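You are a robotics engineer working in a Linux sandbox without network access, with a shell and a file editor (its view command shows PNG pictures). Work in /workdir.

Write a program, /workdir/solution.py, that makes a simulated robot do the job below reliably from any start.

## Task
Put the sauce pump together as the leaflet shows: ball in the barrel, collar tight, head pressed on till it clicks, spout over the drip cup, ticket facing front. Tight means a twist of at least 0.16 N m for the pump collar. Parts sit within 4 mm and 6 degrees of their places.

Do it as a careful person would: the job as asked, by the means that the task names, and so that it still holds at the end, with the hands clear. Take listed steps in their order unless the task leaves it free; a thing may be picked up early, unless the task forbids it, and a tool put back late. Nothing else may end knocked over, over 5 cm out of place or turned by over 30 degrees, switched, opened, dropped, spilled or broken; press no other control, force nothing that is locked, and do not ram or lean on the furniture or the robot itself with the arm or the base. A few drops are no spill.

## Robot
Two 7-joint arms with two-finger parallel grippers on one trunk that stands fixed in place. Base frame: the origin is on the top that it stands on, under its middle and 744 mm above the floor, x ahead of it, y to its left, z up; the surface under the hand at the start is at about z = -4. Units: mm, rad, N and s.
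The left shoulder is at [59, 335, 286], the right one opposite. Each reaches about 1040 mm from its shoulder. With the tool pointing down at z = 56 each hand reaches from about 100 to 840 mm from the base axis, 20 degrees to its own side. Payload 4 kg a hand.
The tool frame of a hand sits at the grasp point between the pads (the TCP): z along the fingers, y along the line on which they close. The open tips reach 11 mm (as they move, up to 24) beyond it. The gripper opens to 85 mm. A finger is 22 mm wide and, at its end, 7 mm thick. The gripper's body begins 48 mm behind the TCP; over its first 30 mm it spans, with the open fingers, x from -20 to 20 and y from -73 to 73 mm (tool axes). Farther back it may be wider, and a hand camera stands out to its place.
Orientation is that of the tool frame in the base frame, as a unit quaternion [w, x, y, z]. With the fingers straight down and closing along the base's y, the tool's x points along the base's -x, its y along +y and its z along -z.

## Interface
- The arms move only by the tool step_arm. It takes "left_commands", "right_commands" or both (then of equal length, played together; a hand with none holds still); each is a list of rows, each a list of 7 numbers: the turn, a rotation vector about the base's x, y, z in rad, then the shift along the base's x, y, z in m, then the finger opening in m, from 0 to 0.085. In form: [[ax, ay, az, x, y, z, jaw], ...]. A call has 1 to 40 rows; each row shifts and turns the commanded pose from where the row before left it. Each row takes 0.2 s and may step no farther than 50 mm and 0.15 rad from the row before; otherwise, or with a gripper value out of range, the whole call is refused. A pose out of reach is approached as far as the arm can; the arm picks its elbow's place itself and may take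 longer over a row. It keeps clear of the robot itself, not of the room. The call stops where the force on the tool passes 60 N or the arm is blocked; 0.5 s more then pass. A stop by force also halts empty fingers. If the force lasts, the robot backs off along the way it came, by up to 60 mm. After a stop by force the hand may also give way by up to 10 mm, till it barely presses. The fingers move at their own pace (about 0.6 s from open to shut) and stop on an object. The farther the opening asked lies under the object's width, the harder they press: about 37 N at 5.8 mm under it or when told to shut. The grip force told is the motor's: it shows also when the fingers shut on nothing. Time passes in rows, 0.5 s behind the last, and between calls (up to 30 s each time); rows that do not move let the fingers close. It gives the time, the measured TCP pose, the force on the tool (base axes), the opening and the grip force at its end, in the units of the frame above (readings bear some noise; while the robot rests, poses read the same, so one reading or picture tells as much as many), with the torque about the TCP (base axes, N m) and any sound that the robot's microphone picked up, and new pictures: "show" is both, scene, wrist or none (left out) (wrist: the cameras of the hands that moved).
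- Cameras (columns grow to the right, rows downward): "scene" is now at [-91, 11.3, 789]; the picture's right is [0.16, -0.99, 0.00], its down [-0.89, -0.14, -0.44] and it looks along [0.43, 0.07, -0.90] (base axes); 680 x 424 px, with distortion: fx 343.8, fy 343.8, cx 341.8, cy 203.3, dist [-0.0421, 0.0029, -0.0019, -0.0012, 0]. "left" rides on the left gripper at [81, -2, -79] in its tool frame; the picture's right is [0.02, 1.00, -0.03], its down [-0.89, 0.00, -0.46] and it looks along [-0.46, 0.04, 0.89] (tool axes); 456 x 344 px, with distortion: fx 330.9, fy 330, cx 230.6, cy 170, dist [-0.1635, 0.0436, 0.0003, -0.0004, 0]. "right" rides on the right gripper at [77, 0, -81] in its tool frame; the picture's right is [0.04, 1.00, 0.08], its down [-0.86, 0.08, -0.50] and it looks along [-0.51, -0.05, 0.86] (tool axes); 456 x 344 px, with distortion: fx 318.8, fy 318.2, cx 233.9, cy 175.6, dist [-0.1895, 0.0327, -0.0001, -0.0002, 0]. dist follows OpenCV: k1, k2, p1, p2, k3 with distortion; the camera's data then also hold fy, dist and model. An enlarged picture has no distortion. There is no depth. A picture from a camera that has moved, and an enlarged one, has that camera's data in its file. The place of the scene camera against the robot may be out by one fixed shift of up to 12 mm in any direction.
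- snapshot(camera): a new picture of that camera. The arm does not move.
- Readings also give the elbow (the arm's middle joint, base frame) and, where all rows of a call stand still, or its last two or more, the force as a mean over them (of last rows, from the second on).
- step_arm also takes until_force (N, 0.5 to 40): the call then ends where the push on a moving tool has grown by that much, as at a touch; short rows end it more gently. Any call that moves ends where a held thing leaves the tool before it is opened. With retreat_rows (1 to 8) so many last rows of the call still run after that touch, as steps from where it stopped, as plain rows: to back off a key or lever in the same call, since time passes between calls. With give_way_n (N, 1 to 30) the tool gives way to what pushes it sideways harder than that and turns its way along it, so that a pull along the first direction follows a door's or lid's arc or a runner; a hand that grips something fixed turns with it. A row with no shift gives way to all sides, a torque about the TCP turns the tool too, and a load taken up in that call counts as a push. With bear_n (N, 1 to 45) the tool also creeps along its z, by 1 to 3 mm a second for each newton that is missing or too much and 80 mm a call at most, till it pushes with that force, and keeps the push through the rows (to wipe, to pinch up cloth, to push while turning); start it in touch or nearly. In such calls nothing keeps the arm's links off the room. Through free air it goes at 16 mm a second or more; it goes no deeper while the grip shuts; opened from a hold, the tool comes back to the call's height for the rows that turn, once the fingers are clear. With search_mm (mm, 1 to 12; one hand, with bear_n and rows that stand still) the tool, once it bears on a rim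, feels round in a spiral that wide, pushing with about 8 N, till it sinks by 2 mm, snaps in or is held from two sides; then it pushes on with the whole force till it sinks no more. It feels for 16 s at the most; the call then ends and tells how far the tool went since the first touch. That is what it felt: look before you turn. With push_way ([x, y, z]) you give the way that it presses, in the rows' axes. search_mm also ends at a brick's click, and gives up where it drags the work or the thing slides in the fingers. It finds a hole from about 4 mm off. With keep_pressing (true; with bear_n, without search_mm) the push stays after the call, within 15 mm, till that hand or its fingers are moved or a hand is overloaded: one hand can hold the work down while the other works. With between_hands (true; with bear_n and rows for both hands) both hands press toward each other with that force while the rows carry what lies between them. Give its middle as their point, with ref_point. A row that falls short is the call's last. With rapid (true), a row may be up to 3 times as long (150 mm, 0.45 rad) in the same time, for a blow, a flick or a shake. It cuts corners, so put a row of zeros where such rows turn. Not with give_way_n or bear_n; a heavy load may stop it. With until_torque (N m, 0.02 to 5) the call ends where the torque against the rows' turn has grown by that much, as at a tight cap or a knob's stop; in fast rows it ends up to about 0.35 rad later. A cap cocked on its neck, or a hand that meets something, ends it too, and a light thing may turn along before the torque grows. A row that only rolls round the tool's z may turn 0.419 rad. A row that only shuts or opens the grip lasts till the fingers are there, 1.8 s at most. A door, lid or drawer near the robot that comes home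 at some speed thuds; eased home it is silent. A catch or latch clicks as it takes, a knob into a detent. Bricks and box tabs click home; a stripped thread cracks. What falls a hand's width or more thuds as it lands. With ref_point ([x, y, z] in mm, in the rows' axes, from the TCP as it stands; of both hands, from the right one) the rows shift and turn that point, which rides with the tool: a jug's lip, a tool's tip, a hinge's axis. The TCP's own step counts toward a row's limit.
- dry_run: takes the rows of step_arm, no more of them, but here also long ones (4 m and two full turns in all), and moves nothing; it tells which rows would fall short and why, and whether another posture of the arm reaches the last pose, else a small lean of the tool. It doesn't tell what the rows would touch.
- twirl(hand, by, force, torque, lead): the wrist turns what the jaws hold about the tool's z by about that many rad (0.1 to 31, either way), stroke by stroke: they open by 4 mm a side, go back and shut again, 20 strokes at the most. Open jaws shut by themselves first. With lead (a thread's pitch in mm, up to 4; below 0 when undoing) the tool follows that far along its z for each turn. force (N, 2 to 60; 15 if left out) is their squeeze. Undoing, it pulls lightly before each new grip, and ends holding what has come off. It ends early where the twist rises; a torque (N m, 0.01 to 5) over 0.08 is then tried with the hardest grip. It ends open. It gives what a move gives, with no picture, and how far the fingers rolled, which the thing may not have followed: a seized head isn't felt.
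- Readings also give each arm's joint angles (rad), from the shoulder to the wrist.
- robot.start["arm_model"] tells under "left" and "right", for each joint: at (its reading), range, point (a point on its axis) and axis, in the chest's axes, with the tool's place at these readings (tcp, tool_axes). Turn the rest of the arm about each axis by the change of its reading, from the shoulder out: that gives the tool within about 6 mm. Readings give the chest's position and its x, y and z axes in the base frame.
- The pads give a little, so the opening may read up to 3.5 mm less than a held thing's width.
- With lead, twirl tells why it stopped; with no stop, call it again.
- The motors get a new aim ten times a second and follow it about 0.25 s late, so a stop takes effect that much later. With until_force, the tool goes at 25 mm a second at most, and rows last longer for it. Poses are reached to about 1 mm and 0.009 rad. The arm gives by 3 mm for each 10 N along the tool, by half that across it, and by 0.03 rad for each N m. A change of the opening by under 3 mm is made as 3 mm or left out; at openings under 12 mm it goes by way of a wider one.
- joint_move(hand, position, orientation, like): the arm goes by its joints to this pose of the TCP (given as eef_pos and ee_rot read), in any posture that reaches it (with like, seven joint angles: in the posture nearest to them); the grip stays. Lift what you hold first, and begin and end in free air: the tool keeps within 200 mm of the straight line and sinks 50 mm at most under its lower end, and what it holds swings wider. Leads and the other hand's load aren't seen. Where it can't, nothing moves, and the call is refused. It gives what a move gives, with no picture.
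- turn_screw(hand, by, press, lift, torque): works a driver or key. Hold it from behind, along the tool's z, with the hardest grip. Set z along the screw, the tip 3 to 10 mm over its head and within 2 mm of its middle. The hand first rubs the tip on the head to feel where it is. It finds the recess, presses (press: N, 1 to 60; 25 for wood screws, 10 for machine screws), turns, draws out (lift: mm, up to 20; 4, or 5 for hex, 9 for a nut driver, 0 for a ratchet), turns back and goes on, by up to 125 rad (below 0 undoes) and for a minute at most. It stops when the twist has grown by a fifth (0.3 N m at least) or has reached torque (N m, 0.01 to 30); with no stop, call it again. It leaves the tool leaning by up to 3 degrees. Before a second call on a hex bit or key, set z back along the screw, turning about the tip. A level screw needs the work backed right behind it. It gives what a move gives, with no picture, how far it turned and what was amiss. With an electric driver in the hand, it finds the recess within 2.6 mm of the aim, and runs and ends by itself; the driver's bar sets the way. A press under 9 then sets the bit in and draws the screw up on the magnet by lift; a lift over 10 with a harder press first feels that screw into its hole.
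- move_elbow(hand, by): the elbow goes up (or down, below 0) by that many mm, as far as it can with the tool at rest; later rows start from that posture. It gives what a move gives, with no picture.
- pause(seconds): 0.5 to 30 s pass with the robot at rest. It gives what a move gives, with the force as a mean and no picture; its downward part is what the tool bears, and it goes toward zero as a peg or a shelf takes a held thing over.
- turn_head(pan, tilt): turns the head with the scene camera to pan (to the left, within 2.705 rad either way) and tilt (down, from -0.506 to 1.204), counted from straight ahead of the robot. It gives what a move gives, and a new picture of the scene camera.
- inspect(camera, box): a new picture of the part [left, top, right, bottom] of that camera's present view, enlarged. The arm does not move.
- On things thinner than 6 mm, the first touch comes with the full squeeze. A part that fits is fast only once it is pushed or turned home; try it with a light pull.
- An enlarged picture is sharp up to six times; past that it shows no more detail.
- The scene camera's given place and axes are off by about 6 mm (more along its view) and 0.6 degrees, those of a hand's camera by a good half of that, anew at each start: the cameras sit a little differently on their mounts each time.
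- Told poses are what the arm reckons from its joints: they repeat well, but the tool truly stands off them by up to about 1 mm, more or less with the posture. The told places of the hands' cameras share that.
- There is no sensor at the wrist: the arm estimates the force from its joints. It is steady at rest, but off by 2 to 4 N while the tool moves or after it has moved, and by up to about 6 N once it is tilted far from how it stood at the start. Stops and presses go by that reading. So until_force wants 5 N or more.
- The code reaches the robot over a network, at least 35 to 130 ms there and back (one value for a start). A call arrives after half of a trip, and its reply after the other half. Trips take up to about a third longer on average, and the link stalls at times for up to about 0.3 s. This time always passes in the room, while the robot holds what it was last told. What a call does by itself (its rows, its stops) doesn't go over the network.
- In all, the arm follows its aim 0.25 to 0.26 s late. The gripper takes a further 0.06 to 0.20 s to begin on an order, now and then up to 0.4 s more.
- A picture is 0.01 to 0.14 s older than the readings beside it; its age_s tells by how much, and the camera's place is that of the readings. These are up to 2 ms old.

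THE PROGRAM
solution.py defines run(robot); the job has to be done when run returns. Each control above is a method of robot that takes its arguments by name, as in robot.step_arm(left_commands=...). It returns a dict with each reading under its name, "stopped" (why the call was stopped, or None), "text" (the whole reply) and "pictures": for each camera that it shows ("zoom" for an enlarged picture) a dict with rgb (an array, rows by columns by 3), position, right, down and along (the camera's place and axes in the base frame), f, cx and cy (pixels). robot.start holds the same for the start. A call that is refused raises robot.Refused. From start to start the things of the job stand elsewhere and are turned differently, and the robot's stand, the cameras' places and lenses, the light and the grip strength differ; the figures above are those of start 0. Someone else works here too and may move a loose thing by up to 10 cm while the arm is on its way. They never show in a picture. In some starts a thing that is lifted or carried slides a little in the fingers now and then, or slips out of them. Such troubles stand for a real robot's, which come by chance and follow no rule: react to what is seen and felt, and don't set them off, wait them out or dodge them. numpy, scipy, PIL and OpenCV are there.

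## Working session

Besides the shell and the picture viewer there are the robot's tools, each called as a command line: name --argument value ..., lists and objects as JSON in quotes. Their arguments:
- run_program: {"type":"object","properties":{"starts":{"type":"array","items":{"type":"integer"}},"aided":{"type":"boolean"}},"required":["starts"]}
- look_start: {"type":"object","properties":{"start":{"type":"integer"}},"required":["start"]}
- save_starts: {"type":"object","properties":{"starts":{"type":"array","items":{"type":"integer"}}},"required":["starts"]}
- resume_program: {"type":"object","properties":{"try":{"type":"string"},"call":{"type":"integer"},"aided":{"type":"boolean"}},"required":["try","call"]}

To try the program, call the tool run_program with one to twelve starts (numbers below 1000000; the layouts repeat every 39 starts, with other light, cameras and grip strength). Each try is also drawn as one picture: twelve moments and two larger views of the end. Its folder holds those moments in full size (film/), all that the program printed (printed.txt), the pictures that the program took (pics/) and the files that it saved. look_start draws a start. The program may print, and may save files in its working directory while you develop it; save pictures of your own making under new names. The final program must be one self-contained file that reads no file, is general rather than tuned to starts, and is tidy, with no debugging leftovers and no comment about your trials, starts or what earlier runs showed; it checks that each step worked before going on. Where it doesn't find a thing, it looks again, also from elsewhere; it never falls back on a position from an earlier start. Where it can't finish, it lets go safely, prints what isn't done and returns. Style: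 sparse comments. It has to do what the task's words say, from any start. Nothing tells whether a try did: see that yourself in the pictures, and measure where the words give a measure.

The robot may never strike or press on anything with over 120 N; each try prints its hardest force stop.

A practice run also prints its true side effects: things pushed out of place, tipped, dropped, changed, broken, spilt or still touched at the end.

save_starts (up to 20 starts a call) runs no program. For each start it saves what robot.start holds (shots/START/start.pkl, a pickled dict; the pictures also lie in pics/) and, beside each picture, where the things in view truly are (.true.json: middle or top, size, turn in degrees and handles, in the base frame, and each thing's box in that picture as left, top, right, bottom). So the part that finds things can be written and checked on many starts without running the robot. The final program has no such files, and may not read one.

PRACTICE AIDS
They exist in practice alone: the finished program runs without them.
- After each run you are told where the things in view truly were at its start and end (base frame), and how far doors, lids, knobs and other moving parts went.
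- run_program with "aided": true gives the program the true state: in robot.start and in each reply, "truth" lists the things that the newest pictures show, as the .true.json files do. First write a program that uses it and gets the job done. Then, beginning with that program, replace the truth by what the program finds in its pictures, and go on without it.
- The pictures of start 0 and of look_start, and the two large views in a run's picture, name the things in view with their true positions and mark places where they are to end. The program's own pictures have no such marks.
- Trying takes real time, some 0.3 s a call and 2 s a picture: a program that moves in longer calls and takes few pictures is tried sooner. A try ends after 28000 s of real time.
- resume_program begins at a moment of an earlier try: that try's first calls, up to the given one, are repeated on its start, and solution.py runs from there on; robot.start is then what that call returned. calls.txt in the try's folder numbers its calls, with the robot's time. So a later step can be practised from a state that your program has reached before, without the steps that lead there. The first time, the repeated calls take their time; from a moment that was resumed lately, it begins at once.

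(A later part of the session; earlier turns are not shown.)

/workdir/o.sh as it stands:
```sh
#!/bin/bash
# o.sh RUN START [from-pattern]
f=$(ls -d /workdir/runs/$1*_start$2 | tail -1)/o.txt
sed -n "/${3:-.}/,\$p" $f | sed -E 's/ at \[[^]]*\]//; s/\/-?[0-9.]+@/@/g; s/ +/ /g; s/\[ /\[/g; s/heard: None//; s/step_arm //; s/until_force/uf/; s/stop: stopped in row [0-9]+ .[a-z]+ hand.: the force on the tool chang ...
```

```bash
cd /workdir && cat src/50_robot* src/55_motion* src/70_plan*
```

```text
# ---------------------------------------------------------------- the robot

class Trouble(Exception):
    """A step did not go as planned."""


class Arm:
    def __init__(self, rig, side):
        self.rig, self.side, self.sign = rig, side, 1 if side == "left" else -1
        self.lens = Lens(side, rig.readings["pictures"][side])
        self.mount = inverse(self.at) @ told_pose(self.lens.data)
        self.shoulder = np.array([60.0, 330.0 * self.sign, 286.0])
        self.sweep = Body(side + " upper arm", ARM_SWEEP, on(*self.shoulder[:2]))
        self.aim, self.samples, self.jaw, self.load = self.at, 1, 85.0, None

    def reading(self, name):
        return np.array(self.rig.readings[f"{self.side}_{name}"])

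    @property
    def at(self):
        rotation = Rotation.from_quat(np.roll(self.reading("ee_rot"), -1))
        return pose(self.reading("eef_pos"), rotation.as_matrix())

    @property
    def opening(self):
        return float(self.reading("opening"))

    @property
    def is_gripping(self):
        return self.opening > self.jaw + 1.2

    @property
    def held(self):
        return self.load.moved(self.at @ self.load.at)

    def bodies(self):
        wrist, elbow = self.shoulder + self.wrist(self.at), self.reading("elbow")
        links = Body(self.side + " arm", [rod(self.shoulder, elbow, 54), rod(elbow, wrist, 48)])
        return [hand_model(self.side + " hand", self.opening).moved(self.at), links] + ([self.held] if self.load else [])

    def wrist(self, T):
        return T[:3, 3] - WRIST_TO_TCP * T[:3, 2] - self.shoulder

    def posture(self, T):
        """The wrist's azimuth, radius and height, the hand's roll from outward, and its tilt."""
        wrist, tilt = self.wrist(T), swing(-EZ, T[:3, 2])
        roll = wrap(heading(turn(-tilt) @ T[:3, 0]) - heading(wrist))
        return np.array([heading(wrist), norm(wrist[:2]), wrist[2], roll, *tilt[:2]])

    def pose_of(self, posture):
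        azimuth, radius, height, roll, *tilt = posture
        R = turn([*tilt, 0]) @ turn(EZ * (azimuth + roll)) @ DOWN
        return pose(self.shoulder + radius * level(azimuth) + height * EZ + WRIST_TO_TCP * R[:, 2], R)

    def present_posture(self):
        posture, roll = self.posture(self.aim), -self.sign * self.reading("joint angles")[6]
        posture[3] = roll + wrap(posture[3] - roll)
        return posture

    def within_reach(self, T):
        """The nearest pose at the same height that the wrist can take."""
        wrist = self.wrist(T)
        limits = np.sqrt(np.maximum(np.square(REACH) - wrist[2] ** 2, 200 ** 2))
        return shifted(T, level(heading(wrist)) * (np.clip(norm(wrist[:2]), *limits) - norm(wrist[:2])))

    def bend(self, T):
        """The angle between forearm and tool, with the elbow up."""
        wrist = self.wrist(T)
        span = norm(wrist)
        pitch = np.arcsin(wrist[2] / span) - np.arccos((FOREARM ** 2 + span ** 2 - UPPER_ARM ** 2) / (2 * FOREARM * span))
        return np.arccos((np.cos(pitch) * level(heading(wrist)) + np.sin(pitch) * EZ) @ T[:3, 2])

    def reaches(self, T):
        wrist = self.wrist(T)
        return REACH[0] < norm(wrist) < REACH[1] and norm(wrist[:2]) > 200 and 0.15 < self.bend(T) < 1.97

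    def gaze(self, target, distance, roll, slant):
        """The tool pose that aims the camera at a point, rolled from outward and slanted from straight down."""
        R = turn(EZ * (heading(target - self.shoulder) + roll)) @ turn(EY * slant) @ DOWN
        R = R @ turn(swing(self.mount[:3, 2], EZ))
        camera = pose(R=R) @ self.mount @ self.lens.fix
        return pose(target - camera[:3, 3] - distance * camera[:3, 2], R)

    def rows(self, poses, stride, twist=0.14):
        rows = []
        for a, b in zip([self.aim] + list(poses), poses):
            rotation, shift = rotvec_of(b[:3, :3] @ a[:3, :3].T), b[:3, 3] - a[:3, 3]
            count = int(max(norm(shift) / stride, norm(rotation) / twist)) + 1
            rows += [np.r_[rotation / count, shift / count / 1000, self.jaw / 1000].tolist()] * count
        return rows

    def can_follow(self, poses):
        rows = self.rows(poses, 1e3, 1.5)
        return "every row is in reach" in self.rig.call("dry_run", **{self.side + "_commands": rows})["text"]

    def follow(self, poses, stride=48.0, rest=0, **options):
        """Moves through the poses and keeps track of the commanded pose."""
        rows = self.rows(poses, stride) + [[0.0] * 6 + [self.jaw / 1000]] * rest
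        start, goal = self.aim, poses[-1] if len(poses) else self.aim
        for first in range(0, len(rows), 40):
            reply = self.rig.call("step_arm", **{self.side + "_commands": rows[first:first + 40]}, **options)
            if reply["stopped"]:
                break
        miss = self.at[:3, 3] - goal[:3, 3]
        if "row's line" in (reply["stopped"] or ""):
            way = unit(goal[:3, 3] - start[:3, 3])
            self.aim = shifted(goal, way * (miss @ way))
        elif reply["stopped"] or "bear_n" in options or not is_near(self.at, goal, 1.8, 0.02):
            self.aim, self.samples = self.at, 1
        elif len(poses) and not options:
            self.samples = min(self.samples + 1, 8)
            self.aim = shifted(goal, miss / self.samples)
        else:
            self.aim = goal
        return reply

    def move(self, poses, stride=48.0):
        """Moves through free air."""
        if not poses:
            return
        stopped = self.follow(poses, stride, rest=1)["stopped"]
        if not stopped and not is_near(self.aim, poses[-1], 1.8, 0.02) and is_near(self.at, poses[-1], 30, 0.1):
            stopped = self.follow(poses[-1:], stride, rest=1)["stopped"]
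        if stopped or not is_near(self.at, poses[-1], 10, 0.06):
            raise Trouble(f"the {self.side} hand did not arrive ({stopped or 'out of reach'})")

    def jump(self, T):
        """Goes to a pose by the joints, into a posture far from their ends."""
        azimuth, _, _, roll, *_ = self.posture(T)
        self.rig.call("joint_move", hand=self.side, position=T[:3, 3].tolist(),
                      orientation=np.roll(Rotation.from_matrix(T[:3, :3]).as_quat(), 1).tolist(),
                      like=[-self.sign * azimuth, 0.4, 0, 1.3, 0, 1.4, -self.sign * roll])
        self.aim, self.samples = self.at, 1

    def rise(self, height):
        self.move([shifted(self.aim, height * EZ)], stride=15)

    def draw_back(self, height):
        """Rises by a height along the tool's own axis."""
        self.move([self.within_reach(shifted(self.aim, height * self.aim[:3, 2] / self.aim[2, 2]))], stride=15)

    def set_jaw(self, jaw):
        self.jaw = float(jaw)
        self.follow([], rest=2)

    def lower(self, goal, force):
        """Goes to the goal or to a touch, and returns how far it stayed above the goal."""
        self.follow([goal], stride=5, until_force=force)
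        return self.at[2, 3] - goal[2, 3]


class Rig:
    """The robot with its latest readings, arms and cameras."""

    def __init__(self, robot):
        self.robot, self.readings, self.sounds = robot, dict(robot.start), ""
        self.arms = [Arm(self, "left"), Arm(self, "right")]
        self.scene = Lens("scene", robot.start["pictures"]["scene"])
        self.lenses = [self.scene] + [arm.lens for arm in self.arms]
        self.head = told_pose(self.scene.data)
        self.fixtures = [MAST] + [Body(arm.side + " base", ARM_BASE, on(*arm.shoulder[:2])) for arm in self.arms]

    def call(self, name, **arguments):
        try:
            reply = getattr(self.robot, name)(**arguments)
        except self.robot.Refused as refusal:
            raise Trouble(f"{name} was refused: {refusal}") from refusal
        self.readings.update(reply)
        self.sounds += str(reply.get("heard") or "")
        return reply

    def bodies(self, besides=None):
        return self.fixtures + [body for arm in self.arms if arm is not besides for body in arm.bodies()]

    def turn_head(self, pan, tilt):
        self.head = told_pose(self.call("turn_head", pan=pan, tilt=tilt)["pictures"]["scene"])

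    def viewpoint(self, lens):
        told = [arm.at @ arm.mount for arm in self.arms if arm.lens is lens] or [self.head]
        return told[0] @ lens.fix

    def enlarge(self, lens, low, high):
        box = np.r_[np.maximum(low, 0), np.minimum(high, lens.size)].tolist()
        return self.call("inspect", camera=lens.name, box=box)["pictures"]["zoom"]

    def close_up(self, lens, points, border):
        """A picture of some points with a border in mm, enlarged no more than is sharp."""
        at = self.viewpoint(lens)
        pixels, border = lens.pixels(at, points), border * lens.data["f"] / norm(points.mean(0) - at[:3, 3])
        half = lens.size * np.clip(np.max((np.ptp(pixels, axis=0) + 2 * border) / lens.size), 1 / 6, 1) / 2
        middle = np.clip((pixels.min(0) + pixels.max(0)) / 2, half, lens.size - half)
        return self.enlarge(lens, middle - half, middle + half)

    def mosaic(self, lens, low, high, columns, rows):
        """One picture of a box, put together from enlarged tiles."""
        size = (high - low) / (columns, rows)
        tiles = [self.enlarge(lens, low + size * cell - 2, low + size * cell + size + 2)
                 for cell in itertools.product(range(columns), range(rows))]
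        return stitched(self.enlarge(lens, low, high), tiles)


# ---------------------------------------------------------------- travel

class Mover:
    """Takes the hands from place to place without touching anything."""

    ROOM, ALOFT = 22.0, 460.0
    WAYS = [EZ] + [unit(level(k * PI / 4) + slope * EZ) for slope in (1, 0) for k in range(8)]

    def __init__(self, rig, world):
        self.rig, self.world = rig, world
        self.busy, self.failures = None, []

    def gauge(self, arm, jaw):
        """A function that tells how much room a hand and its load have at a pose."""
        points = np.vstack([body.cloud for body in self.rig.bodies(arm) + self.world.without() + [arm.sweep]])
        riders = [hand_model("hand", jaw)] + ([arm.load] if arm.load else [])

        def room(T):
            bodies = [rider.moved(T @ rider.at) for rider in riders]
            return min(min(body.clearance(points, self.ROOM), body.foot - self.world.table) for body in bodies)

        return room

    def climb(self, arm, T, jaw, top):
        """Poses from T up to a height that edge away from whatever is near."""
        room = self.gauge(arm, jaw)
        path, here = [T], room(T)
        least = min(here - 1.5, 12)
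        while T[2, 3] < top and len(path) < 50:
            stride, choices = np.clip(1.4 * here, 5, 30), []
            for way in self.WAYS:
                step = arm.within_reach(shifted(T, way * stride))
                choices.append((room(step), step))
                if choices[-1][0] >= (self.ROOM if here > 4 or way is not EZ else least):
                    break
            here, T = max(choices, key=lambda choice: choice[0] + 0.3 * choice[1][2, 3])
            if here < least:
                break
            path.append(T)
        return path

    def arc(self, arm, a, b):
        """Poses from a to b that swing round the shoulder and keep the wrist off its stop."""
        first, last, roll = arm.posture(a), arm.posture(b), arm.present_posture()[3]
        first[3] = roll + wrap(first[3] - roll)
        change = last - first
        turning = np.hypot(change[0] + change[3], norm(change[4:]))
        count = int(max(turning / 0.13, norm(b[:3, 3] - a[:3, 3]) / 38)) + 1
        poses = [arm.pose_of(first + change * k / count) for k in range(1, count + 1)]
        for T, z in zip(poses, np.linspace(a[2, 3], b[2, 3], count + 1)[1:]):
            T[2, 3] = z
        return [arm.within_reach(T) for T in poses]

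    def routes(self, arm, goal, jaw, heights):
        """Ways to the goal as (up, across, down), the low and roomy ones first."""
        legs = self.climb(arm, arm.aim, arm.opening, heights[-1]), self.climb(arm, goal, jaw, heights[-1])
        room, narrow = self.gauge(arm, max(arm.opening, jaw)), []
        for height in heights:
            if all(leg[-1][2, 3] >= height for leg in legs):
                up, down = (leg[:1 + sum(T[2, 3] < height for T in leg)] for leg in legs)
                across = self.arc(arm, up[-1], down[-1])
                width, route = min(map(room, up[-1:] + across)), (up[1:], across, down[-2::-1])
                if width >= self.ROOM:
                    yield route
                elif width >= 5:
                    narrow.append((width, route))
        yield from (route for _, route in sorted(narrow, key=lambda entry: -entry[0]))

    def travel(self, arm, goal, jaw=None):
        """Takes a hand to a pose. A new opening is set on the way, where there is room for it."""
        jaw = arm.jaw if jaw is None else jaw
        if is_near(arm.aim, goal, 3, 0.03) and jaw == arm.jaw:
            return
        heights = max(arm.aim[2, 3], goal[2, 3]) + np.array([0, 15, 40, 70, 110, 150, 200, 260, 330])
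        for up, across, down in itertools.islice(self.routes(arm, goal, jaw, heights), 4):
            route = up + across + down
            if arm.can_follow(route[::-len(route) // 20][::-1]):
                if jaw != arm.jaw:
                    arm.move(up)
                    arm.set_jaw(jaw)
                    route = across + down
                return arm.move(route)
        for up, across, down in self.routes(arm, goal, jaw, [self.ALOFT]):
            arm.move(up)
            arm.set_jaw(jaw)
            arm.jump(across[-1])
            if not down or arm.can_follow(down):
                return arm.move(down)
        raise Trouble(f"there is no clear way for the {arm.side} hand")

    def park(self, arm):
        """Puts a hand aside, from where its camera watches the stand."""
        place = np.array([230.0, 600 * arm.sign, 350])
        out = heading(place - (self.world["stand"].origin if "stand" in self.world.bodies else (350, 0, 0)))
        self.travel(arm, pose(place, turn(level(out + PI / 2) * 0.5) @ turn(EZ * out) @ DOWN), 85.0)

    def park_all(self, besides=None):
        for arm in sorted(self.rig.arms, key=lambda arm: -abs(arm.aim[1, 3])):
            if arm is not besides:
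                self.park(arm)

    def bring(self, arm, goal, jaw=None):
        """Travels with the other hand out of the way. A goal that can't be reached is avoided from then on."""
        self.park_all(besides=arm)
        self.busy = arm
        try:
            self.travel(arm, goal, jaw)
        except Trouble:
            self.failures.append((arm, goal))
            raise

    def effort(self, arm, T):
        """How awkward a pose is for an arm."""
        roll, stretch = abs(arm.posture(T)[3]), norm(arm.wrist(T))
        if roll > 2.7 or T[2, 2] > -0.5 or not (arm.reaches(T) and arm.reaches(shifted(T, 50 * EZ))):
            return np.inf
        cost = 6 * ramp(roll, 1.5, 2.7) ** 2 + 3 * ramp(stretch, 640, 720) ** 2 + 3 * ramp(stretch, 330, 256) ** 2
        cost += 6 * ramp(T[2, 2], -0.7, -0.5)
        cost += sum(10 * ramp(np.abs(T - F)[:3, :3].max(), 0.9, 0) for other, F in self.failures
                    if other is arm and norm((T - F)[:2, 3]) < 50)
        return cost + 0.1 * roll + 0.2 * np.abs(T - arm.aim)[:3, :3].max() + 0.001 * norm((T - arm.aim)[:3, 3])

    def crowding(self, T, jaw, ignored):
        """How near a hand comes to other things at a pose or a little above, and how much they block its camera."""
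        hand, bodies = hand_model("hand", jaw).moved(T), self.world.without(*ignored)
        points = np.vstack([body.cloud for body in bodies] + [body.cloud - 25 * EZ for body in bodies if body.name == "head"])
        room = hand.clearance(points[points[:, 2] > hand.foot - 0.3], 16)
        room = min([room] + [hand.clearance(body.cloud) - 10 for body in self.rig.fixtures])
        if room < 1.5 or hand.foot < self.world.table + 1:
            return np.inf
        tips = hand.point(circle(8) * 10 + EZ * fingertip(jaw))
        hidden = ~in_sight(tips, hand.point((80, 0, -80)) + 30 * EZ, bodies, 15)
        return 14 * ramp(room, 16, 1.5) ** 2 + 3 * hidden.mean()

    def best_pose(self, options, jaw, ignored=(), limit=np.inf):
        """The cheapest of some (arm, tool pose) pairs, as (cost, arm, pose)."""
        best = limit, None, None
        for effort, arm, T in sorted(((self.effort(*option), *option) for option in options), key=lambda entry: entry[0]):
            if effort >= best[0]:
                break
            cost = effort + self.crowding(T, jaw, ignored)
            if cost < best[0]:
                best = cost, arm, T
        return best

    def visit(self, options, jaw, ignored=(), lift=0.0):
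        """Brings a hand over the best of some (arm, tool pose) pairs, and returns that pair."""
        for _ in range(4):
            _, arm, T = self.best_pose(options, jaw, ignored)
            if arm is None:
                break
            try:
                self.bring(arm, shifted(T, lift * EZ), jaw)
                return arm, T
            except Trouble:
                options = [option for option in options if option[1] is not T]
        raise Trouble("neither hand can get there")


# ---------------------------------------------------------------- choosing a hand and a grip

# Where a part is held: the point between the pads, the closing direction, the width there,
# how far along the part the fingertips go, and a cost for holds that are meant for tight places.
Hold = namedtuple("Hold", "point across width floor cost", defaults=[0.0])
HOLDS = {
    "pot": [Hold((0, 48.4, 92), EY, 3, 80), Hold((0, -48.4, 92), EY, 3, 80, 1)],
    "lid": [Hold((0, 0, 20), level(k * PI / 8), 39.9, 11, 0.1 * k) for k in range(4)] + [Hold((0, 44.5, 1.5), EY, 3, 5)],
    "barrel": [Hold((0, 0, 124), EY, 30, 118), Hold((0, 0, 85), EY, 30, 60, 10)],
    "ball": [Hold((0, 0, 6.65), EY, 13.3, 3)],
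    "spring": [Hold((0, 0, 30), EY, 20.8, 22), Hold((0, 0, 20), EY, 20.8, 9, 10)],
    "plunger": [Hold((0, 0, 46), EY, 11.5, 32), Hold((0, 0, 53), EY, 11.5, 46, 4), Hold((0, 0, 28), EY, 11.5, 15, 10)],
    "collar": [Hold((0, 0, 24), EY, 50.4, 17), Hold((0, 0, 28), EY, 50.4, 24, 4), Hold((0, 0, 12), EY, 50.4, 3, 6)],
    "head": [Hold((0, 0, 17), EY, 32.5, 8), Hold((-30, 0, 16.5), EZ, 8.4, -20)],
    "cup": [Hold((0, 0, 22), EY, 51.5, 11), Hold((0, 0, 8), EY, 46, 14)],
    "ticket": [Hold((0, 0, 37), EX, 3.6, 28), Hold((0, 0, 38), EY, 52.2, 16, 10)],
}
SLENDER = "barrel", "ball", "spring", "plunger", "ticket"
PAD, LEAN = 11.0, 0.96
TILTS = [sign * tilt for tilt in (0, 0.21, 0.42, 0.63, 0.8, LEAN) for sign in (1, -1)][1:]

Grip = namedtuple("Grip", "cost tool width jaw")
Plan = namedtuple("Plan", "cost arm grip pick")


def is_upright(body):
    return body.axis[2] > 0.9


def symmetry_of(name):
    return 1 if name == "ticket" else LOOKS[name].symmetry


def spins(at, symmetry):
    count = symmetry or 24
    return [at @ upright(0, 2 * PI * k / count) for k in range(count)]


def nearest_spin(at, like, symmetry):
    """A pose turned about its own axis, within a symmetry, to come nearest to another."""
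    R = at[:3, :3].T @ like[:3, :3]
    angle = np.arctan2(R[1, 0] - R[0, 1], R[0, 0] + R[1, 1])
    return at @ upright(0, angle - wrap(angle, 2 * PI / symmetry) if symmetry else angle)


def pad_spots(limits, width):
    """Good points between the pads to hold a part at, each with a cost.

    No pad's corner passes the limits, which are (way in the tool's axes, distance from the point).
    """
    x = np.linspace(-10, 10, 41)
    depths = [(limit - PAD * abs(way[0]) + x * way[0]) / max(way[2], 0.05) for way, limit in limits if way[2] > -0.1]
    depth = np.clip(np.min(depths, 0), 0.01, 14)
    risk = 1 / depth + 1 / (PAD - np.abs(x))
    best = risk.argmin()
    return [(np.array([x[k], 0, fingertip(width) - depth[k]]), 2 * risk[k] + abs(x[k] - x[best]))
            for k in range(best % 10, len(x), 10) if abs(k - best) <= 10 and risk[k] < min(1.6 * risk[best], 2.5)]


def grips_on(body):
    """The ways to hold a body as it lies, with the tool's pose in the body's frame, plainest first."""
    down, grips = -EZ if is_upright(body) else -body.at[2, :3], []
    for hold, side, tilt in itertools.product(HOLDS[body.name], (1, -1), TILTS):
        point, width, y = np.multiply(hold.point, body.scale), hold.width * body.scale, side * hold.across
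        height = body.point(hold.point)[2] - body.foot
        to_floor = hold.floor * body.scale - point[2]
        limits = [(EZ * np.sign(to_floor), abs(to_floor)), (down, height - min(0.2 * height, 2))]
        if abs(down @ y) < 0.45 and (to_floor < 0 or down[2] > 0.5):
            z = turn(y * tilt) @ unit(down - y * (down @ y))
            R = np.column_stack([np.cross(y, z), y, z])
            for (spot, risk), gap in itertools.product(pad_spots([(way @ R, limit) for way, limit in limits], width), (7, 3)):
                cost = hold.cost + risk + 10 * tilt ** 2 + 2 * abs(tilt) + 0.5 * (7 - gap)
                grips.append(Grip(cost, pose(point - R @ spot, R), width, max(width + 2 * gap, 12.5)))
    return sorted(grips, key=lambda grip: grip.cost)


def righted(load):
    """The turn of a held body when the hand leans as far as it can toward setting it upright."""
    R = DOWN @ load.at[:3, :3]
    lean = swing(R[:, 2], EZ)
    return turn(unit(lean) * min(norm(lean), LEAN)) @ R


def plan_transfer(mover, body, seat):
    """The best way to take a body to a seat or, with no seat, to take it so that it can be set down better."""
    best = Plan(np.inf, None, None, None)
    stances = spins(body.at, symmetry_of(body.name) if abs(body.axis[2]) > 0.9 else 1)
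    for grip, arm in itertools.product(grips_on(body), mover.rig.arms):
        cost = grip.cost
        if not seat and body.name not in SLENDER:
            cost += 60 * max(np.arccos(np.clip(-grip.tool[2, 2], -1, 1)) - LEAN - 0.3, 0)
        if cost >= best.cost or hand_model("hand", grip.jaw).moved(body.at @ grip.tool).clearance(body.cloud, 2) < 0.5:
            continue
        picking, _, pick = mover.best_pose([(arm, at @ grip.tool) for at in stances], grip.jaw, [body.name], best.cost - cost)
        placing, place = 0.0, pick
        if seat and pick is not None:
            options = seat.options(arm, grip.tool, grip.width)
            placing, _, place = mover.best_pose(options, grip.jaw, [body.name], best.cost - cost - picking)
        if place is not None:
            best = Plan(cost + picking + placing, arm, grip, pick)
    return best if best.arm else None
```

```bash
cd /workdir && cat src/60_sight*
```

```text
# ---------------------------------------------------------------- looking

def read_print(pictures, ticket):
    """Turns the ticket's frame so that its print faces along minus x, with the blank margin at the foot."""
    backward = inverted = 0.0
    y, z = np.mgrid[-20:21:2, 4:41:2].reshape(2, -1)
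    for picture in pictures:
        facing = unit(picture.eye - ticket.middle) @ ticket.at[:3, 0]
        face = ticket.point(np.c_[np.full(len(y), 2 * np.sign(facing)), y, z])
        pixels = picture.project(face)
        seen = picture.inside(pixels) & in_sight(face, picture.eye, picture.others(ticket))
        foot, middle, top = (seen & (z > low) & (z < high) for low, high in ((3, 13), (15, 39), (31, 41)))
        if abs(facing) > 0.15 and middle.sum() > 75:
            light = sample(picture.image, pixels)[:, 1]
            ink = light < 0.7 * np.percentile(light[middle], 85)
            backward += facing * middle.mean() * (ramp(ink[middle].mean(), 0.03, 0.15) - 0.5)
            if min(foot.sum(), top.sum()) > 70:
                inverted += ink[foot].mean() - ink[top].mean()
    if inverted > 0.1:
        ticket = ticket.moved(ticket.at @ pose(EZ * ticket.height, turn(EX * PI)))
    return ticket.moved(ticket.at @ upright(0, PI)) if backward > 0 else ticket


class Sight:
    """Finds and measures things with all three cameras."""

    CLEAR, SURE, LIKELY = 0.65, 0.48, 0.3

    def __init__(self, rig, world, mover):
        self.rig, self.world, self.mover = rig, world, mover

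    def survey(self):
        self.mover.park_all()
        lens = self.rig.scene
        corners = lens.pixels(self.rig.head, np.array([(x, y, z) for x, z in ((-90, 0), (780, 280)) for y in both(680)]))
        data = self.rig.mosaic(lens, np.maximum(corners.min(0), 0), np.minimum(corners.max(0), lens.size), 3, 4)
        return Picture(data, lens, self.rig.bodies())

    def view(self, bodies, arm=None, border=10.0, lenses=None):
        """Close-ups of some bodies from each camera that sees them. The given arm's camera is trusted most."""
        names, robot = [body.name for body in bodies], self.rig.bodies()
        screens = [body for body in robot + self.world.without() if body.name not in names]
        points, pictures = np.vstack([thinned(body.cloud, 200) for body in bodies]), []
        for lens in lenses or self.rig.lenses:
            at = self.rig.viewpoint(lens)
            seen = points[lens.covers(at, points) & in_sight(points, at[:3, 3], screens)]
            if len(seen) > 0.08 * len(points):
                picture = Picture(self.rig.close_up(lens, seen, border), lens, robot, names, seen.mean(0))
                picture.screens = screens + bodies
                if arm and lens is arm.lens:
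                    picture.slack = 0.2
                pictures.append(picture)
        return pictures

    def agreement(self, pictures, body):
        """How well the pictures show a body where it is thought to be, from 0 to 1."""
        return weights_of(pictures, body) @ [picture.score(body, 0.5, 0.85) for picture in pictures]

    def measure(self, body, arm=None, span=5.0, rise=9.0):
        """The body's pose as the cameras see it now, how well they agree, and how many good views there were."""
        pictures = self.view([body], arm, span + 6)
        if not pictures:
            return body, 0.0, 0
        if body.name == "spring":
            best = max(pictures, key=lambda picture: picture.share_seen(body) * picture.density(body.middle))
            phases = [body.moved(body.at @ upright(0, k * PI / 3)) for k in range(6)]
            body = max(phases, key=lambda phase: best.best_shift(phase, span, 0.4)[1])
        gap, frame = self.world.gap_under(body), pose(pictures[0].focus)
        rests = abs(gap) < 2.4 and body.foot < self.world.table + 15
        body, rise = body.moved(shifted(body.at, -gap * rests * EZ)), 0 if rests else rise
        spin = 0.0 if is_upright(body) and not LOOKS[body.name].symmetry else 0.15
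        sway, twist = spin * EZ, (0, 0, 0) if body.name == "ball" else (0.02, 0.02, 0.1)
        if body.name == "ticket" and is_upright(body):
            frame, sway, twist = upright(body.origin, body.yaw), 0.2 * EY, (0.02, 0.06, 0.05)
        body = best_place(pictures, body, frame, (span, span, rise), sway)
        estimate = Estimate(body, (2, 2, 2 if rise else 0.3), twist, 0.01, frame)
        body = fit(pictures, [estimate], 1.0, 1.2)[0].resized(self.world.scale, pictures[0].focus)
        if body.name == "ticket":
            body = read_print(pictures, body)
        elif not LOOKS[body.name].symmetry and abs(body.axis[2]) < 0.9:
            body = body.moved(body.at @ upright(0, heading(-body.at[2, :3])))
        score = self.agreement(pictures, body) * (body.foot > self.world.table - 4)
        return body, score, sum(picture.share_seen(body) > 0.4 for picture in pictures)

    def settle(self, body):
        """Roughly finds the pose of a thing that may lie aslant on something."""
        pictures = self.view([body], None, 25)
        for axis in (EX, EY, EZ, EX, EY) if pictures else ():
            frame = upright(body.middle, heading(body.at[:3, np.abs(body.at[2, :3]).argmin()]))
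            body = best_place(pictures, body, frame, (8, 8, 13), 0.45 * axis, 2.5)
        return body

    def measure_held(self, arm, parent):
        """Measures how a part sits in the fingers, together with the thing that is to take it."""
        frame = arm.at @ on(0, 0, fingertip(arm.opening) - 8)
        others, turns = [self.world[parent]] if parent else [], arm.load.name != "ball"
        best, found = self.LIKELY, None
        for span, twist in ((11, 0.35), (22, 1.3)):
            pictures = self.view([arm.held] + others, arm, 40 * twist)
            held = best_place(pictures, arm.held, frame, (span, 0, span), EY * twist * turns, span / 9)
            estimates = [Estimate(held, (2, 0.4, 2), np.multiply((0.01, 0.03, 0.02), turns), 0.002, frame)]
            estimates += [Estimate(body, (1, 1, 0.3), (0.003, 0.003, 0.01), 0.001, pose(body.middle)) for body in others]
            bodies = fit(pictures, estimates, span / 11, span / 9)
            if held.name == "ticket":
                bodies[0] = read_print(pictures, bodies[0])
            score = self.agreement(pictures, bodies[0])
            if score > best:
                best, found = score + 0.08, bodies
            if best > self.SURE:
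                break
        if not found:
            raise Trouble(f"the {arm.load.name} is not seen in the fingers")
        arm.load = found[0].moved(inverse(arm.at) @ found[0].at)
        for body in found[1:]:
            self.world.put(body)

    def point_camera(self, target, distance, slant, screens=()):
        rolls = np.linspace(-2.4, 2.4, 9)
        options = [(arm, arm.gaze(target, distance, roll, slant)) for arm in self.rig.arms for roll in rolls]
        clear = [(arm, T) for arm, T in options if in_sight(target[None], (T @ arm.mount)[:3, 3], screens)[0]]
        return self.mover.visit(clear if len(clear) > 3 else options, 85.0)[0]

    def look_down_on(self, body):
        slant = 0.3 if body.name == "spring" else 0.0
        return self.measure(body, self.point_camera(body.middle, 290, slant, self.world.without(body.name)))

    def contents(self, barrel):
        """Which parts lie in the barrel. Seen from above, they show light against its dark floor."""
        arm = self.point_camera(barrel.point((0, 0, 70)), 290, 0.0)
        picture, = self.view([barrel], arm, lenses=[arm.lens])

        def light(radius, z):
            return np.median(sample(picture.image, picture.project(barrel.point(circle(48) * radius + EZ * z))))

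        rings = {"ball": (4.5, 70), "spring": (9, 109)}
        return [name for name, ring in rings.items() if light(*ring) > 0.2 * light(16, 116)]

    def update(self, body, least=LIKELY):
        """Measures a thing where it is expected. Returns whether it is there."""
        body, score, _ = self.measure(body, self.mover.busy)
        if score >= least:
            self.world.put(body)
        return score >= least

    def refresh(self, name):
        """Measures a thing again, and searches for it if it is not where it was."""
        if name in self.world.bodies:
            body, score, views = self.measure(self.world[name], self.mover.busy)
            if score < self.LIKELY or not views:
                body, score, views = self.look_down_on(self.world[name])
            if score >= self.LIKELY:
                self.world.put(body)
                return body
        return self.search(name)

    def search(self, name):
        self.find([name], self.survey(), aslant=name != "ball")
        if name not in self.world.bodies:
            raise Trouble(f"the {name} is nowhere to be seen")
        return self.world[name]

    def check(self, names):
        """Makes sure that things still lie where they lay, as far as a camera sees them."""
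        moved = []
        for body in [self.world[name] for name in names if name in self.world.bodies]:
            scores = []
            for lens in self.rig.lenses:
                if not scores or max(scores) < self.LIKELY:
                    scores += [picture.best_shift(body, 3, 0.5, True)[1] for picture in self.view([body], lenses=[lens])
                               if picture.share_seen(body) > 0.7]
            if scores and max(scores) < self.LIKELY:
                moved.append(body.name)
        for name in moved:
            self.refresh(name)

    def calibrate(self, overview):
        """Corrects all cameras by the finger pads and by the stand seen from several sides."""
        self.world.map_table(overview)
        score, stand = (self.world.matches(overview, "stand", 0 * EZ, 0) + [(0, None)])[0]
        if score < self.LIKELY:
            raise Trouble("the stand is not in sight")
        self.world.put(stand)
        self.world.find_obstacles(overview)
        pictures, pads = self.view([stand], border=30), []
        for arm in self.rig.arms:
            hand = pad_model(arm.side + " hand", arm.opening, arm.at)
            pads.append(Estimate(hand, 0.1, 0.001, 0))
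            for side in (1, -1):
                pad = hand.point([(x, side * y, z) for x in both(11) for y in (42, 50) for z in (-26, 11)])
                pictures.append(Picture(self.rig.close_up(arm.lens, pad, 9), arm.lens, [hand], [hand.name], pad.mean(0)))
                pictures[-1].slack = 0.05
            for distance, roll, slant in ((330, 1.6, 0.5), (480, 0.0, 0.15), (330, -1.6, 0.5)):
                with suppress(Trouble):
                    self.mover.travel(arm, arm.within_reach(arm.gaze(stand.middle, distance, roll * arm.sign, slant)))
                    pictures += self.view([stand], arm, 30, [arm.lens])
            self.mover.park(arm)
        for span, width in ((24, 3.0), (3, 1.0)):
            estimate = Estimate(stand, 20, (0.002, 0.002, 0.1), 0.03)
            stand = fit(pictures, [estimate] + pads, span, width, lenses=self.rig.lenses)[0]
        if self.agreement([p for p in pictures if p.shows(stand)], stand) < self.LIKELY:
            raise Trouble("the cameras do not agree on the stand")
        self.world.put(stand.moved(upright(stand.origin, stand.yaw)))
        self.world.table, self.world.scale = stand.origin[2], stand.scale
        self.world.map_table(overview)
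        self.world.find_obstacles(overview)

    def hand_views(self):
        """Pictures from the hands into the well and all over the table."""
        well = self.world["stand"].origin
        places = [well] + [np.array([x, y * side, 0]) for x, y in ((160, 480), (400, 330), (130, 130)) for side in (1, -1)]
        for place in places:
            with suppress(Trouble):
                lens = self.point_camera(place, 430, 0.1 if place is well else 0.35).lens
                yield Picture(self.rig.mosaic(lens, np.zeros(2), 1.0 * lens.size, 2, 2), lens, self.rig.bodies())

    def recognise(self, picture, name, aslant):
        """Looks for a thing in a picture, upright first, and checks the likely places from all sides."""
        best = 0.0, None
        for lying in [0 * EZ] + LOOKS[name].lying:
            matches = self.world.matches(picture, name, lying)
            for score, guess in matches[:3]:
                if score > max(0.17, 0.55 * matches[0][0]):
                    body, score, views = self.measure(guess)
                    if aslant and score < self.CLEAR:
                        other = self.measure(self.settle(guess))
                        body, score, views = other if other[1] > score + 0.1 else (body, score, views)
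                    if score > max(best[0], self.LIKELY) and (views < 2 or score < self.SURE):
                        with suppress(Trouble):
                            body, score, views = self.look_down_on(body)
                    if views and score > best[0]:
                        best = score, body
            if best[0] > (self.CLEAR if aslant else self.SURE):
                break
        return best

    def find(self, names, overview, aslant=False):
        """Searches for things anew, till it is sure of each or has looked everywhere."""
        doubtful = {name: (self.LIKELY + 0.05, None) for name in names}
        for name in names:
            self.world.bodies.pop(name, None)
        for picture in itertools.chain([overview], self.hand_views()):
            for name in list(doubtful):
                score, body = self.recognise(picture, name, aslant)
                if score > self.SURE:
                    self.world.put(body)
                    del doubtful[name]
                elif score > doubtful[name][0]:
                    doubtful[name] = score, body
            if not doubtful:
                break
        for _, body in doubtful.values():
            if body:
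                self.world.put(body)
```

```bash
cd /workdir && grep -h "END" runs/030_*/o.txt; W=150 ./o.sh 030 6 "STEP pot" | head -40
```

```text
[309 408s 697r] END maxrss 347 cpu 231
[606 691s 1060r] END maxrss 346 cpu 94
[845 726s 1067r] END maxrss 355 cpu 171
[539 633s 981r] END maxrss 350 cpu 98
[511 575s 918r] END maxrss 338 cpu 77
[1173 821s 1548r] END maxrss 355 cpu 402
[454 540s 847r] END maxrss 335 cpu 61
[115 114s 181r] STEP pot
[115 114s 181r] miss pot 270.8 -5.6 27.8
[124 114s 186r] plan pot 0.0r left cost 1.2 grip 0.3 tilt 0 roll -1.5
[130 120s 190r] m21 pot 0.72 s0.77@0.8 l0.78@0.8 r0.32@0.5 tilt 0.4 err [0.1 0.2 0.4]
[132 124s 193r] left {'uf': 8.0} pos [620.1, 139.5, 99.0] F [0.0, -0.4, 1.8] open 17.2 stop: 
[136 130s 199r] left {} pos [367.7, 75.4, 239.3] F [1.6, 0.6, 2.8] open 0.0 stop: stopped in row 14 (left hand): the held thing left the tool; the com
[136 130s 199r] PRINT Trouble with the pot: the left hand did not arrive (stopped in row 14 (left hand): the held thing left the tool; the commanded p
[140 130s 201r] m22 pot 0.08 s0.00@0.7 l0.11@0.8 r0.04@0.7 tilt 2.6 err [-116.4 56.2 -28.3]
[160 140s 218r] m23 pot 0.04 s0.13@0.8 l0.02@0.9 r-0.03@0.8 tilt 1.0 err [-11.1 20.4 -34.1]
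[166 140s 223r] m24 pot 0.04 s0.14@0.8 l0.01@0.9 r-0.04@0.8 tilt 1.0 err [-11.1 20.6 -34. ]
[169 140s 232r] m25 pot 0.10 s0.19@0.9 l-0.00@0.6 r-0.03@0.6 tilt 91.0 err [-47.5 -9.7 -29.6]
[175 140s 237r] m26 pot 0.10 s0.19@0.9 l-0.00@0.6 r-0.03@0.6 tilt 90.9 err [-48.5 -9.7 -29.4]
[178 140s 239r] m27 pot 0.04 s0.03@0.7 l0.05@0.9 r-0.00@0.5 tilt 90.4 err [-8.8 18.9 -34.9]
[184 140s 247r] m28 pot 0.06 s0.08@0.7 l0.09@0.8 r-0.02@0.7 tilt 96.0 err [-13.7 17.6 -32.9]
[187 140s 249r] m29 pot 0.07 s0.17@0.6 l0.04@0.8 r-0.03@0.6 tilt 90.5 err [-28.5 9.2 -33.9]
[193 140s 255r] m30 pot 0.15 s0.17@0.4 l0.15@0.4 r0.10@0.5 tilt 93.2 err [-26.9 -5.1 -49.1]
[203 163s 266r] m31 pot 0.12 s0.01@0.9 l0.34@0.9 r-0.03@0.8 tilt 1.1 err [-21.4 16.9 -29. ]
[209 163s 271r] m32 pot 0.26 s0.20@0.9 l0.41@1.0 r0.06@0.8 tilt 23.2 err [-10.7 8.3 -11.9]
[212 163s 280r] m33 pot 0.14 s0.03@0.7 l0.31@0.7 r0.01@0.5 tilt 92.1 err [-15. 6.4 -34.3]
[218 163s 286r] m34 pot 0.12 s0.02@0.7 l0.34@0.6 r0.02@0.5 tilt 89.1 err [-15.7 6.5 -33.1]
[221 163s 288r] m35 pot 0.09 s0.04@0.7 l0.29@0.6 r-0.02@0.6 tilt 88.9 err [-20. 12.3 -23.2]
[227 163s 295r] m36 pot 0.18 s0.20@0.5 l0.44@0.5 r-0.03@0.6 tilt 94.2 err [-18.6 12.6 -33.7]
[255 203s 330r] m37 pot 0.03 s0.04@0.8 l0.12@0.5 r-0.02@0.8 tilt 0.9 err [-33.2 17.2 -33.1]
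[261 203s 335r] m38 pot 0.06 s0.02@0.9 l0.12@0.5 r0.06@0.8 tilt 1.0 err [-35.7 20.4 -25.7]
[264 203s 338r] m39 pot 0.06 s0.04@0.9 l0.11@0.5 r0.05@0.8 tilt 0.9 err [-28.8 26.5 -26.6]
[270 203s 343r] m40 pot 0.06 s0.04@0.9 l0.14@0.5 r0.05@0.8 tilt 3.7 err [-29.2 21.9 -25.5]
[273 203s 345r] m41 pot 0.06 s0.10@0.8 l0.13@0.4 r-0.03@0.8 tilt 0.7 err [-39.2 6.4 -33.1]
[279 203s 351r] m42 pot 0.09 s0.11@0.9 l0.07@0.4 r0.06@0.8 tilt 3.8 err [-36.8 10.4 -20.3]
[282 203s 359r] m43 pot 0.14 s0.17@0.6 l0.22@0.6 r-0.01@0.6 tilt 90.6 err [-33.6 10.7 -33.6]
[288 203s 365r] m44 pot 0.13 s0.16@0.7 l0.20@0.6 r-0.01@0.6 tilt 91.7 err [-34.8 7.7 -31.4]
[291 203s 367r] m45 pot 0.11 s0.12@0.7 l0.20@0.7 r-0.02@0.6 tilt 90.0 err [-27. 16.1 -33.9]
[297 203s 373r] m46 pot 0.10 s0.10@0.7 l0.18@0.7 r-0.02@0.6 tilt 90.0 err [-26.9 16.5 -33.9]
[322 254s 424r] PRINT Trouble with the pot: the pot is nowhere to be seen.
[325 254s 430r] m47 pot 0.06 s0.04@0.7 l-0.00@0.2 r0.04@0.7 tilt 0.7 err [-122.7 57.8 -28.3]
[344 271s 448r] m48 pot 0.04 s0.13@0.8 l0.01@0.9 r-0.03@0.8 tilt 1.0 err [-10.9 20.7 -34. ]
[350 271s 454r] m49 pot 0.04 s0.13@0.8 l0.02@0.9 r-0.03@0.8 tilt 0.7 err [-11.8 20.7 -33.9]
[353 271s 461r] m50 pot 0.11 s0.21@0.8 l0.01@0.7 r-0.02@0.6 tilt 90.6 err [-43.5 -5.7 -27.7]
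[359 271s 467r] m51 pot 0.11 s0.22@0.8 l0.01@0.7 r-0.02@0.6 tilt 90.7 err [-43.3 -5.6 -27.6]
[362 271s 469r] m52 pot 0.07 s0.18@0.6 l0.03@0.8 r-0.03@0.6 tilt 91.1 err [-28.4 8.2 -33.9]
[368 271s 475r] m53 pot 0.08 s0.18@0.6 l0.04@0.8 r-0.01@0.6 tilt 93.7 err [-29.3 5.6 -27.2]
```

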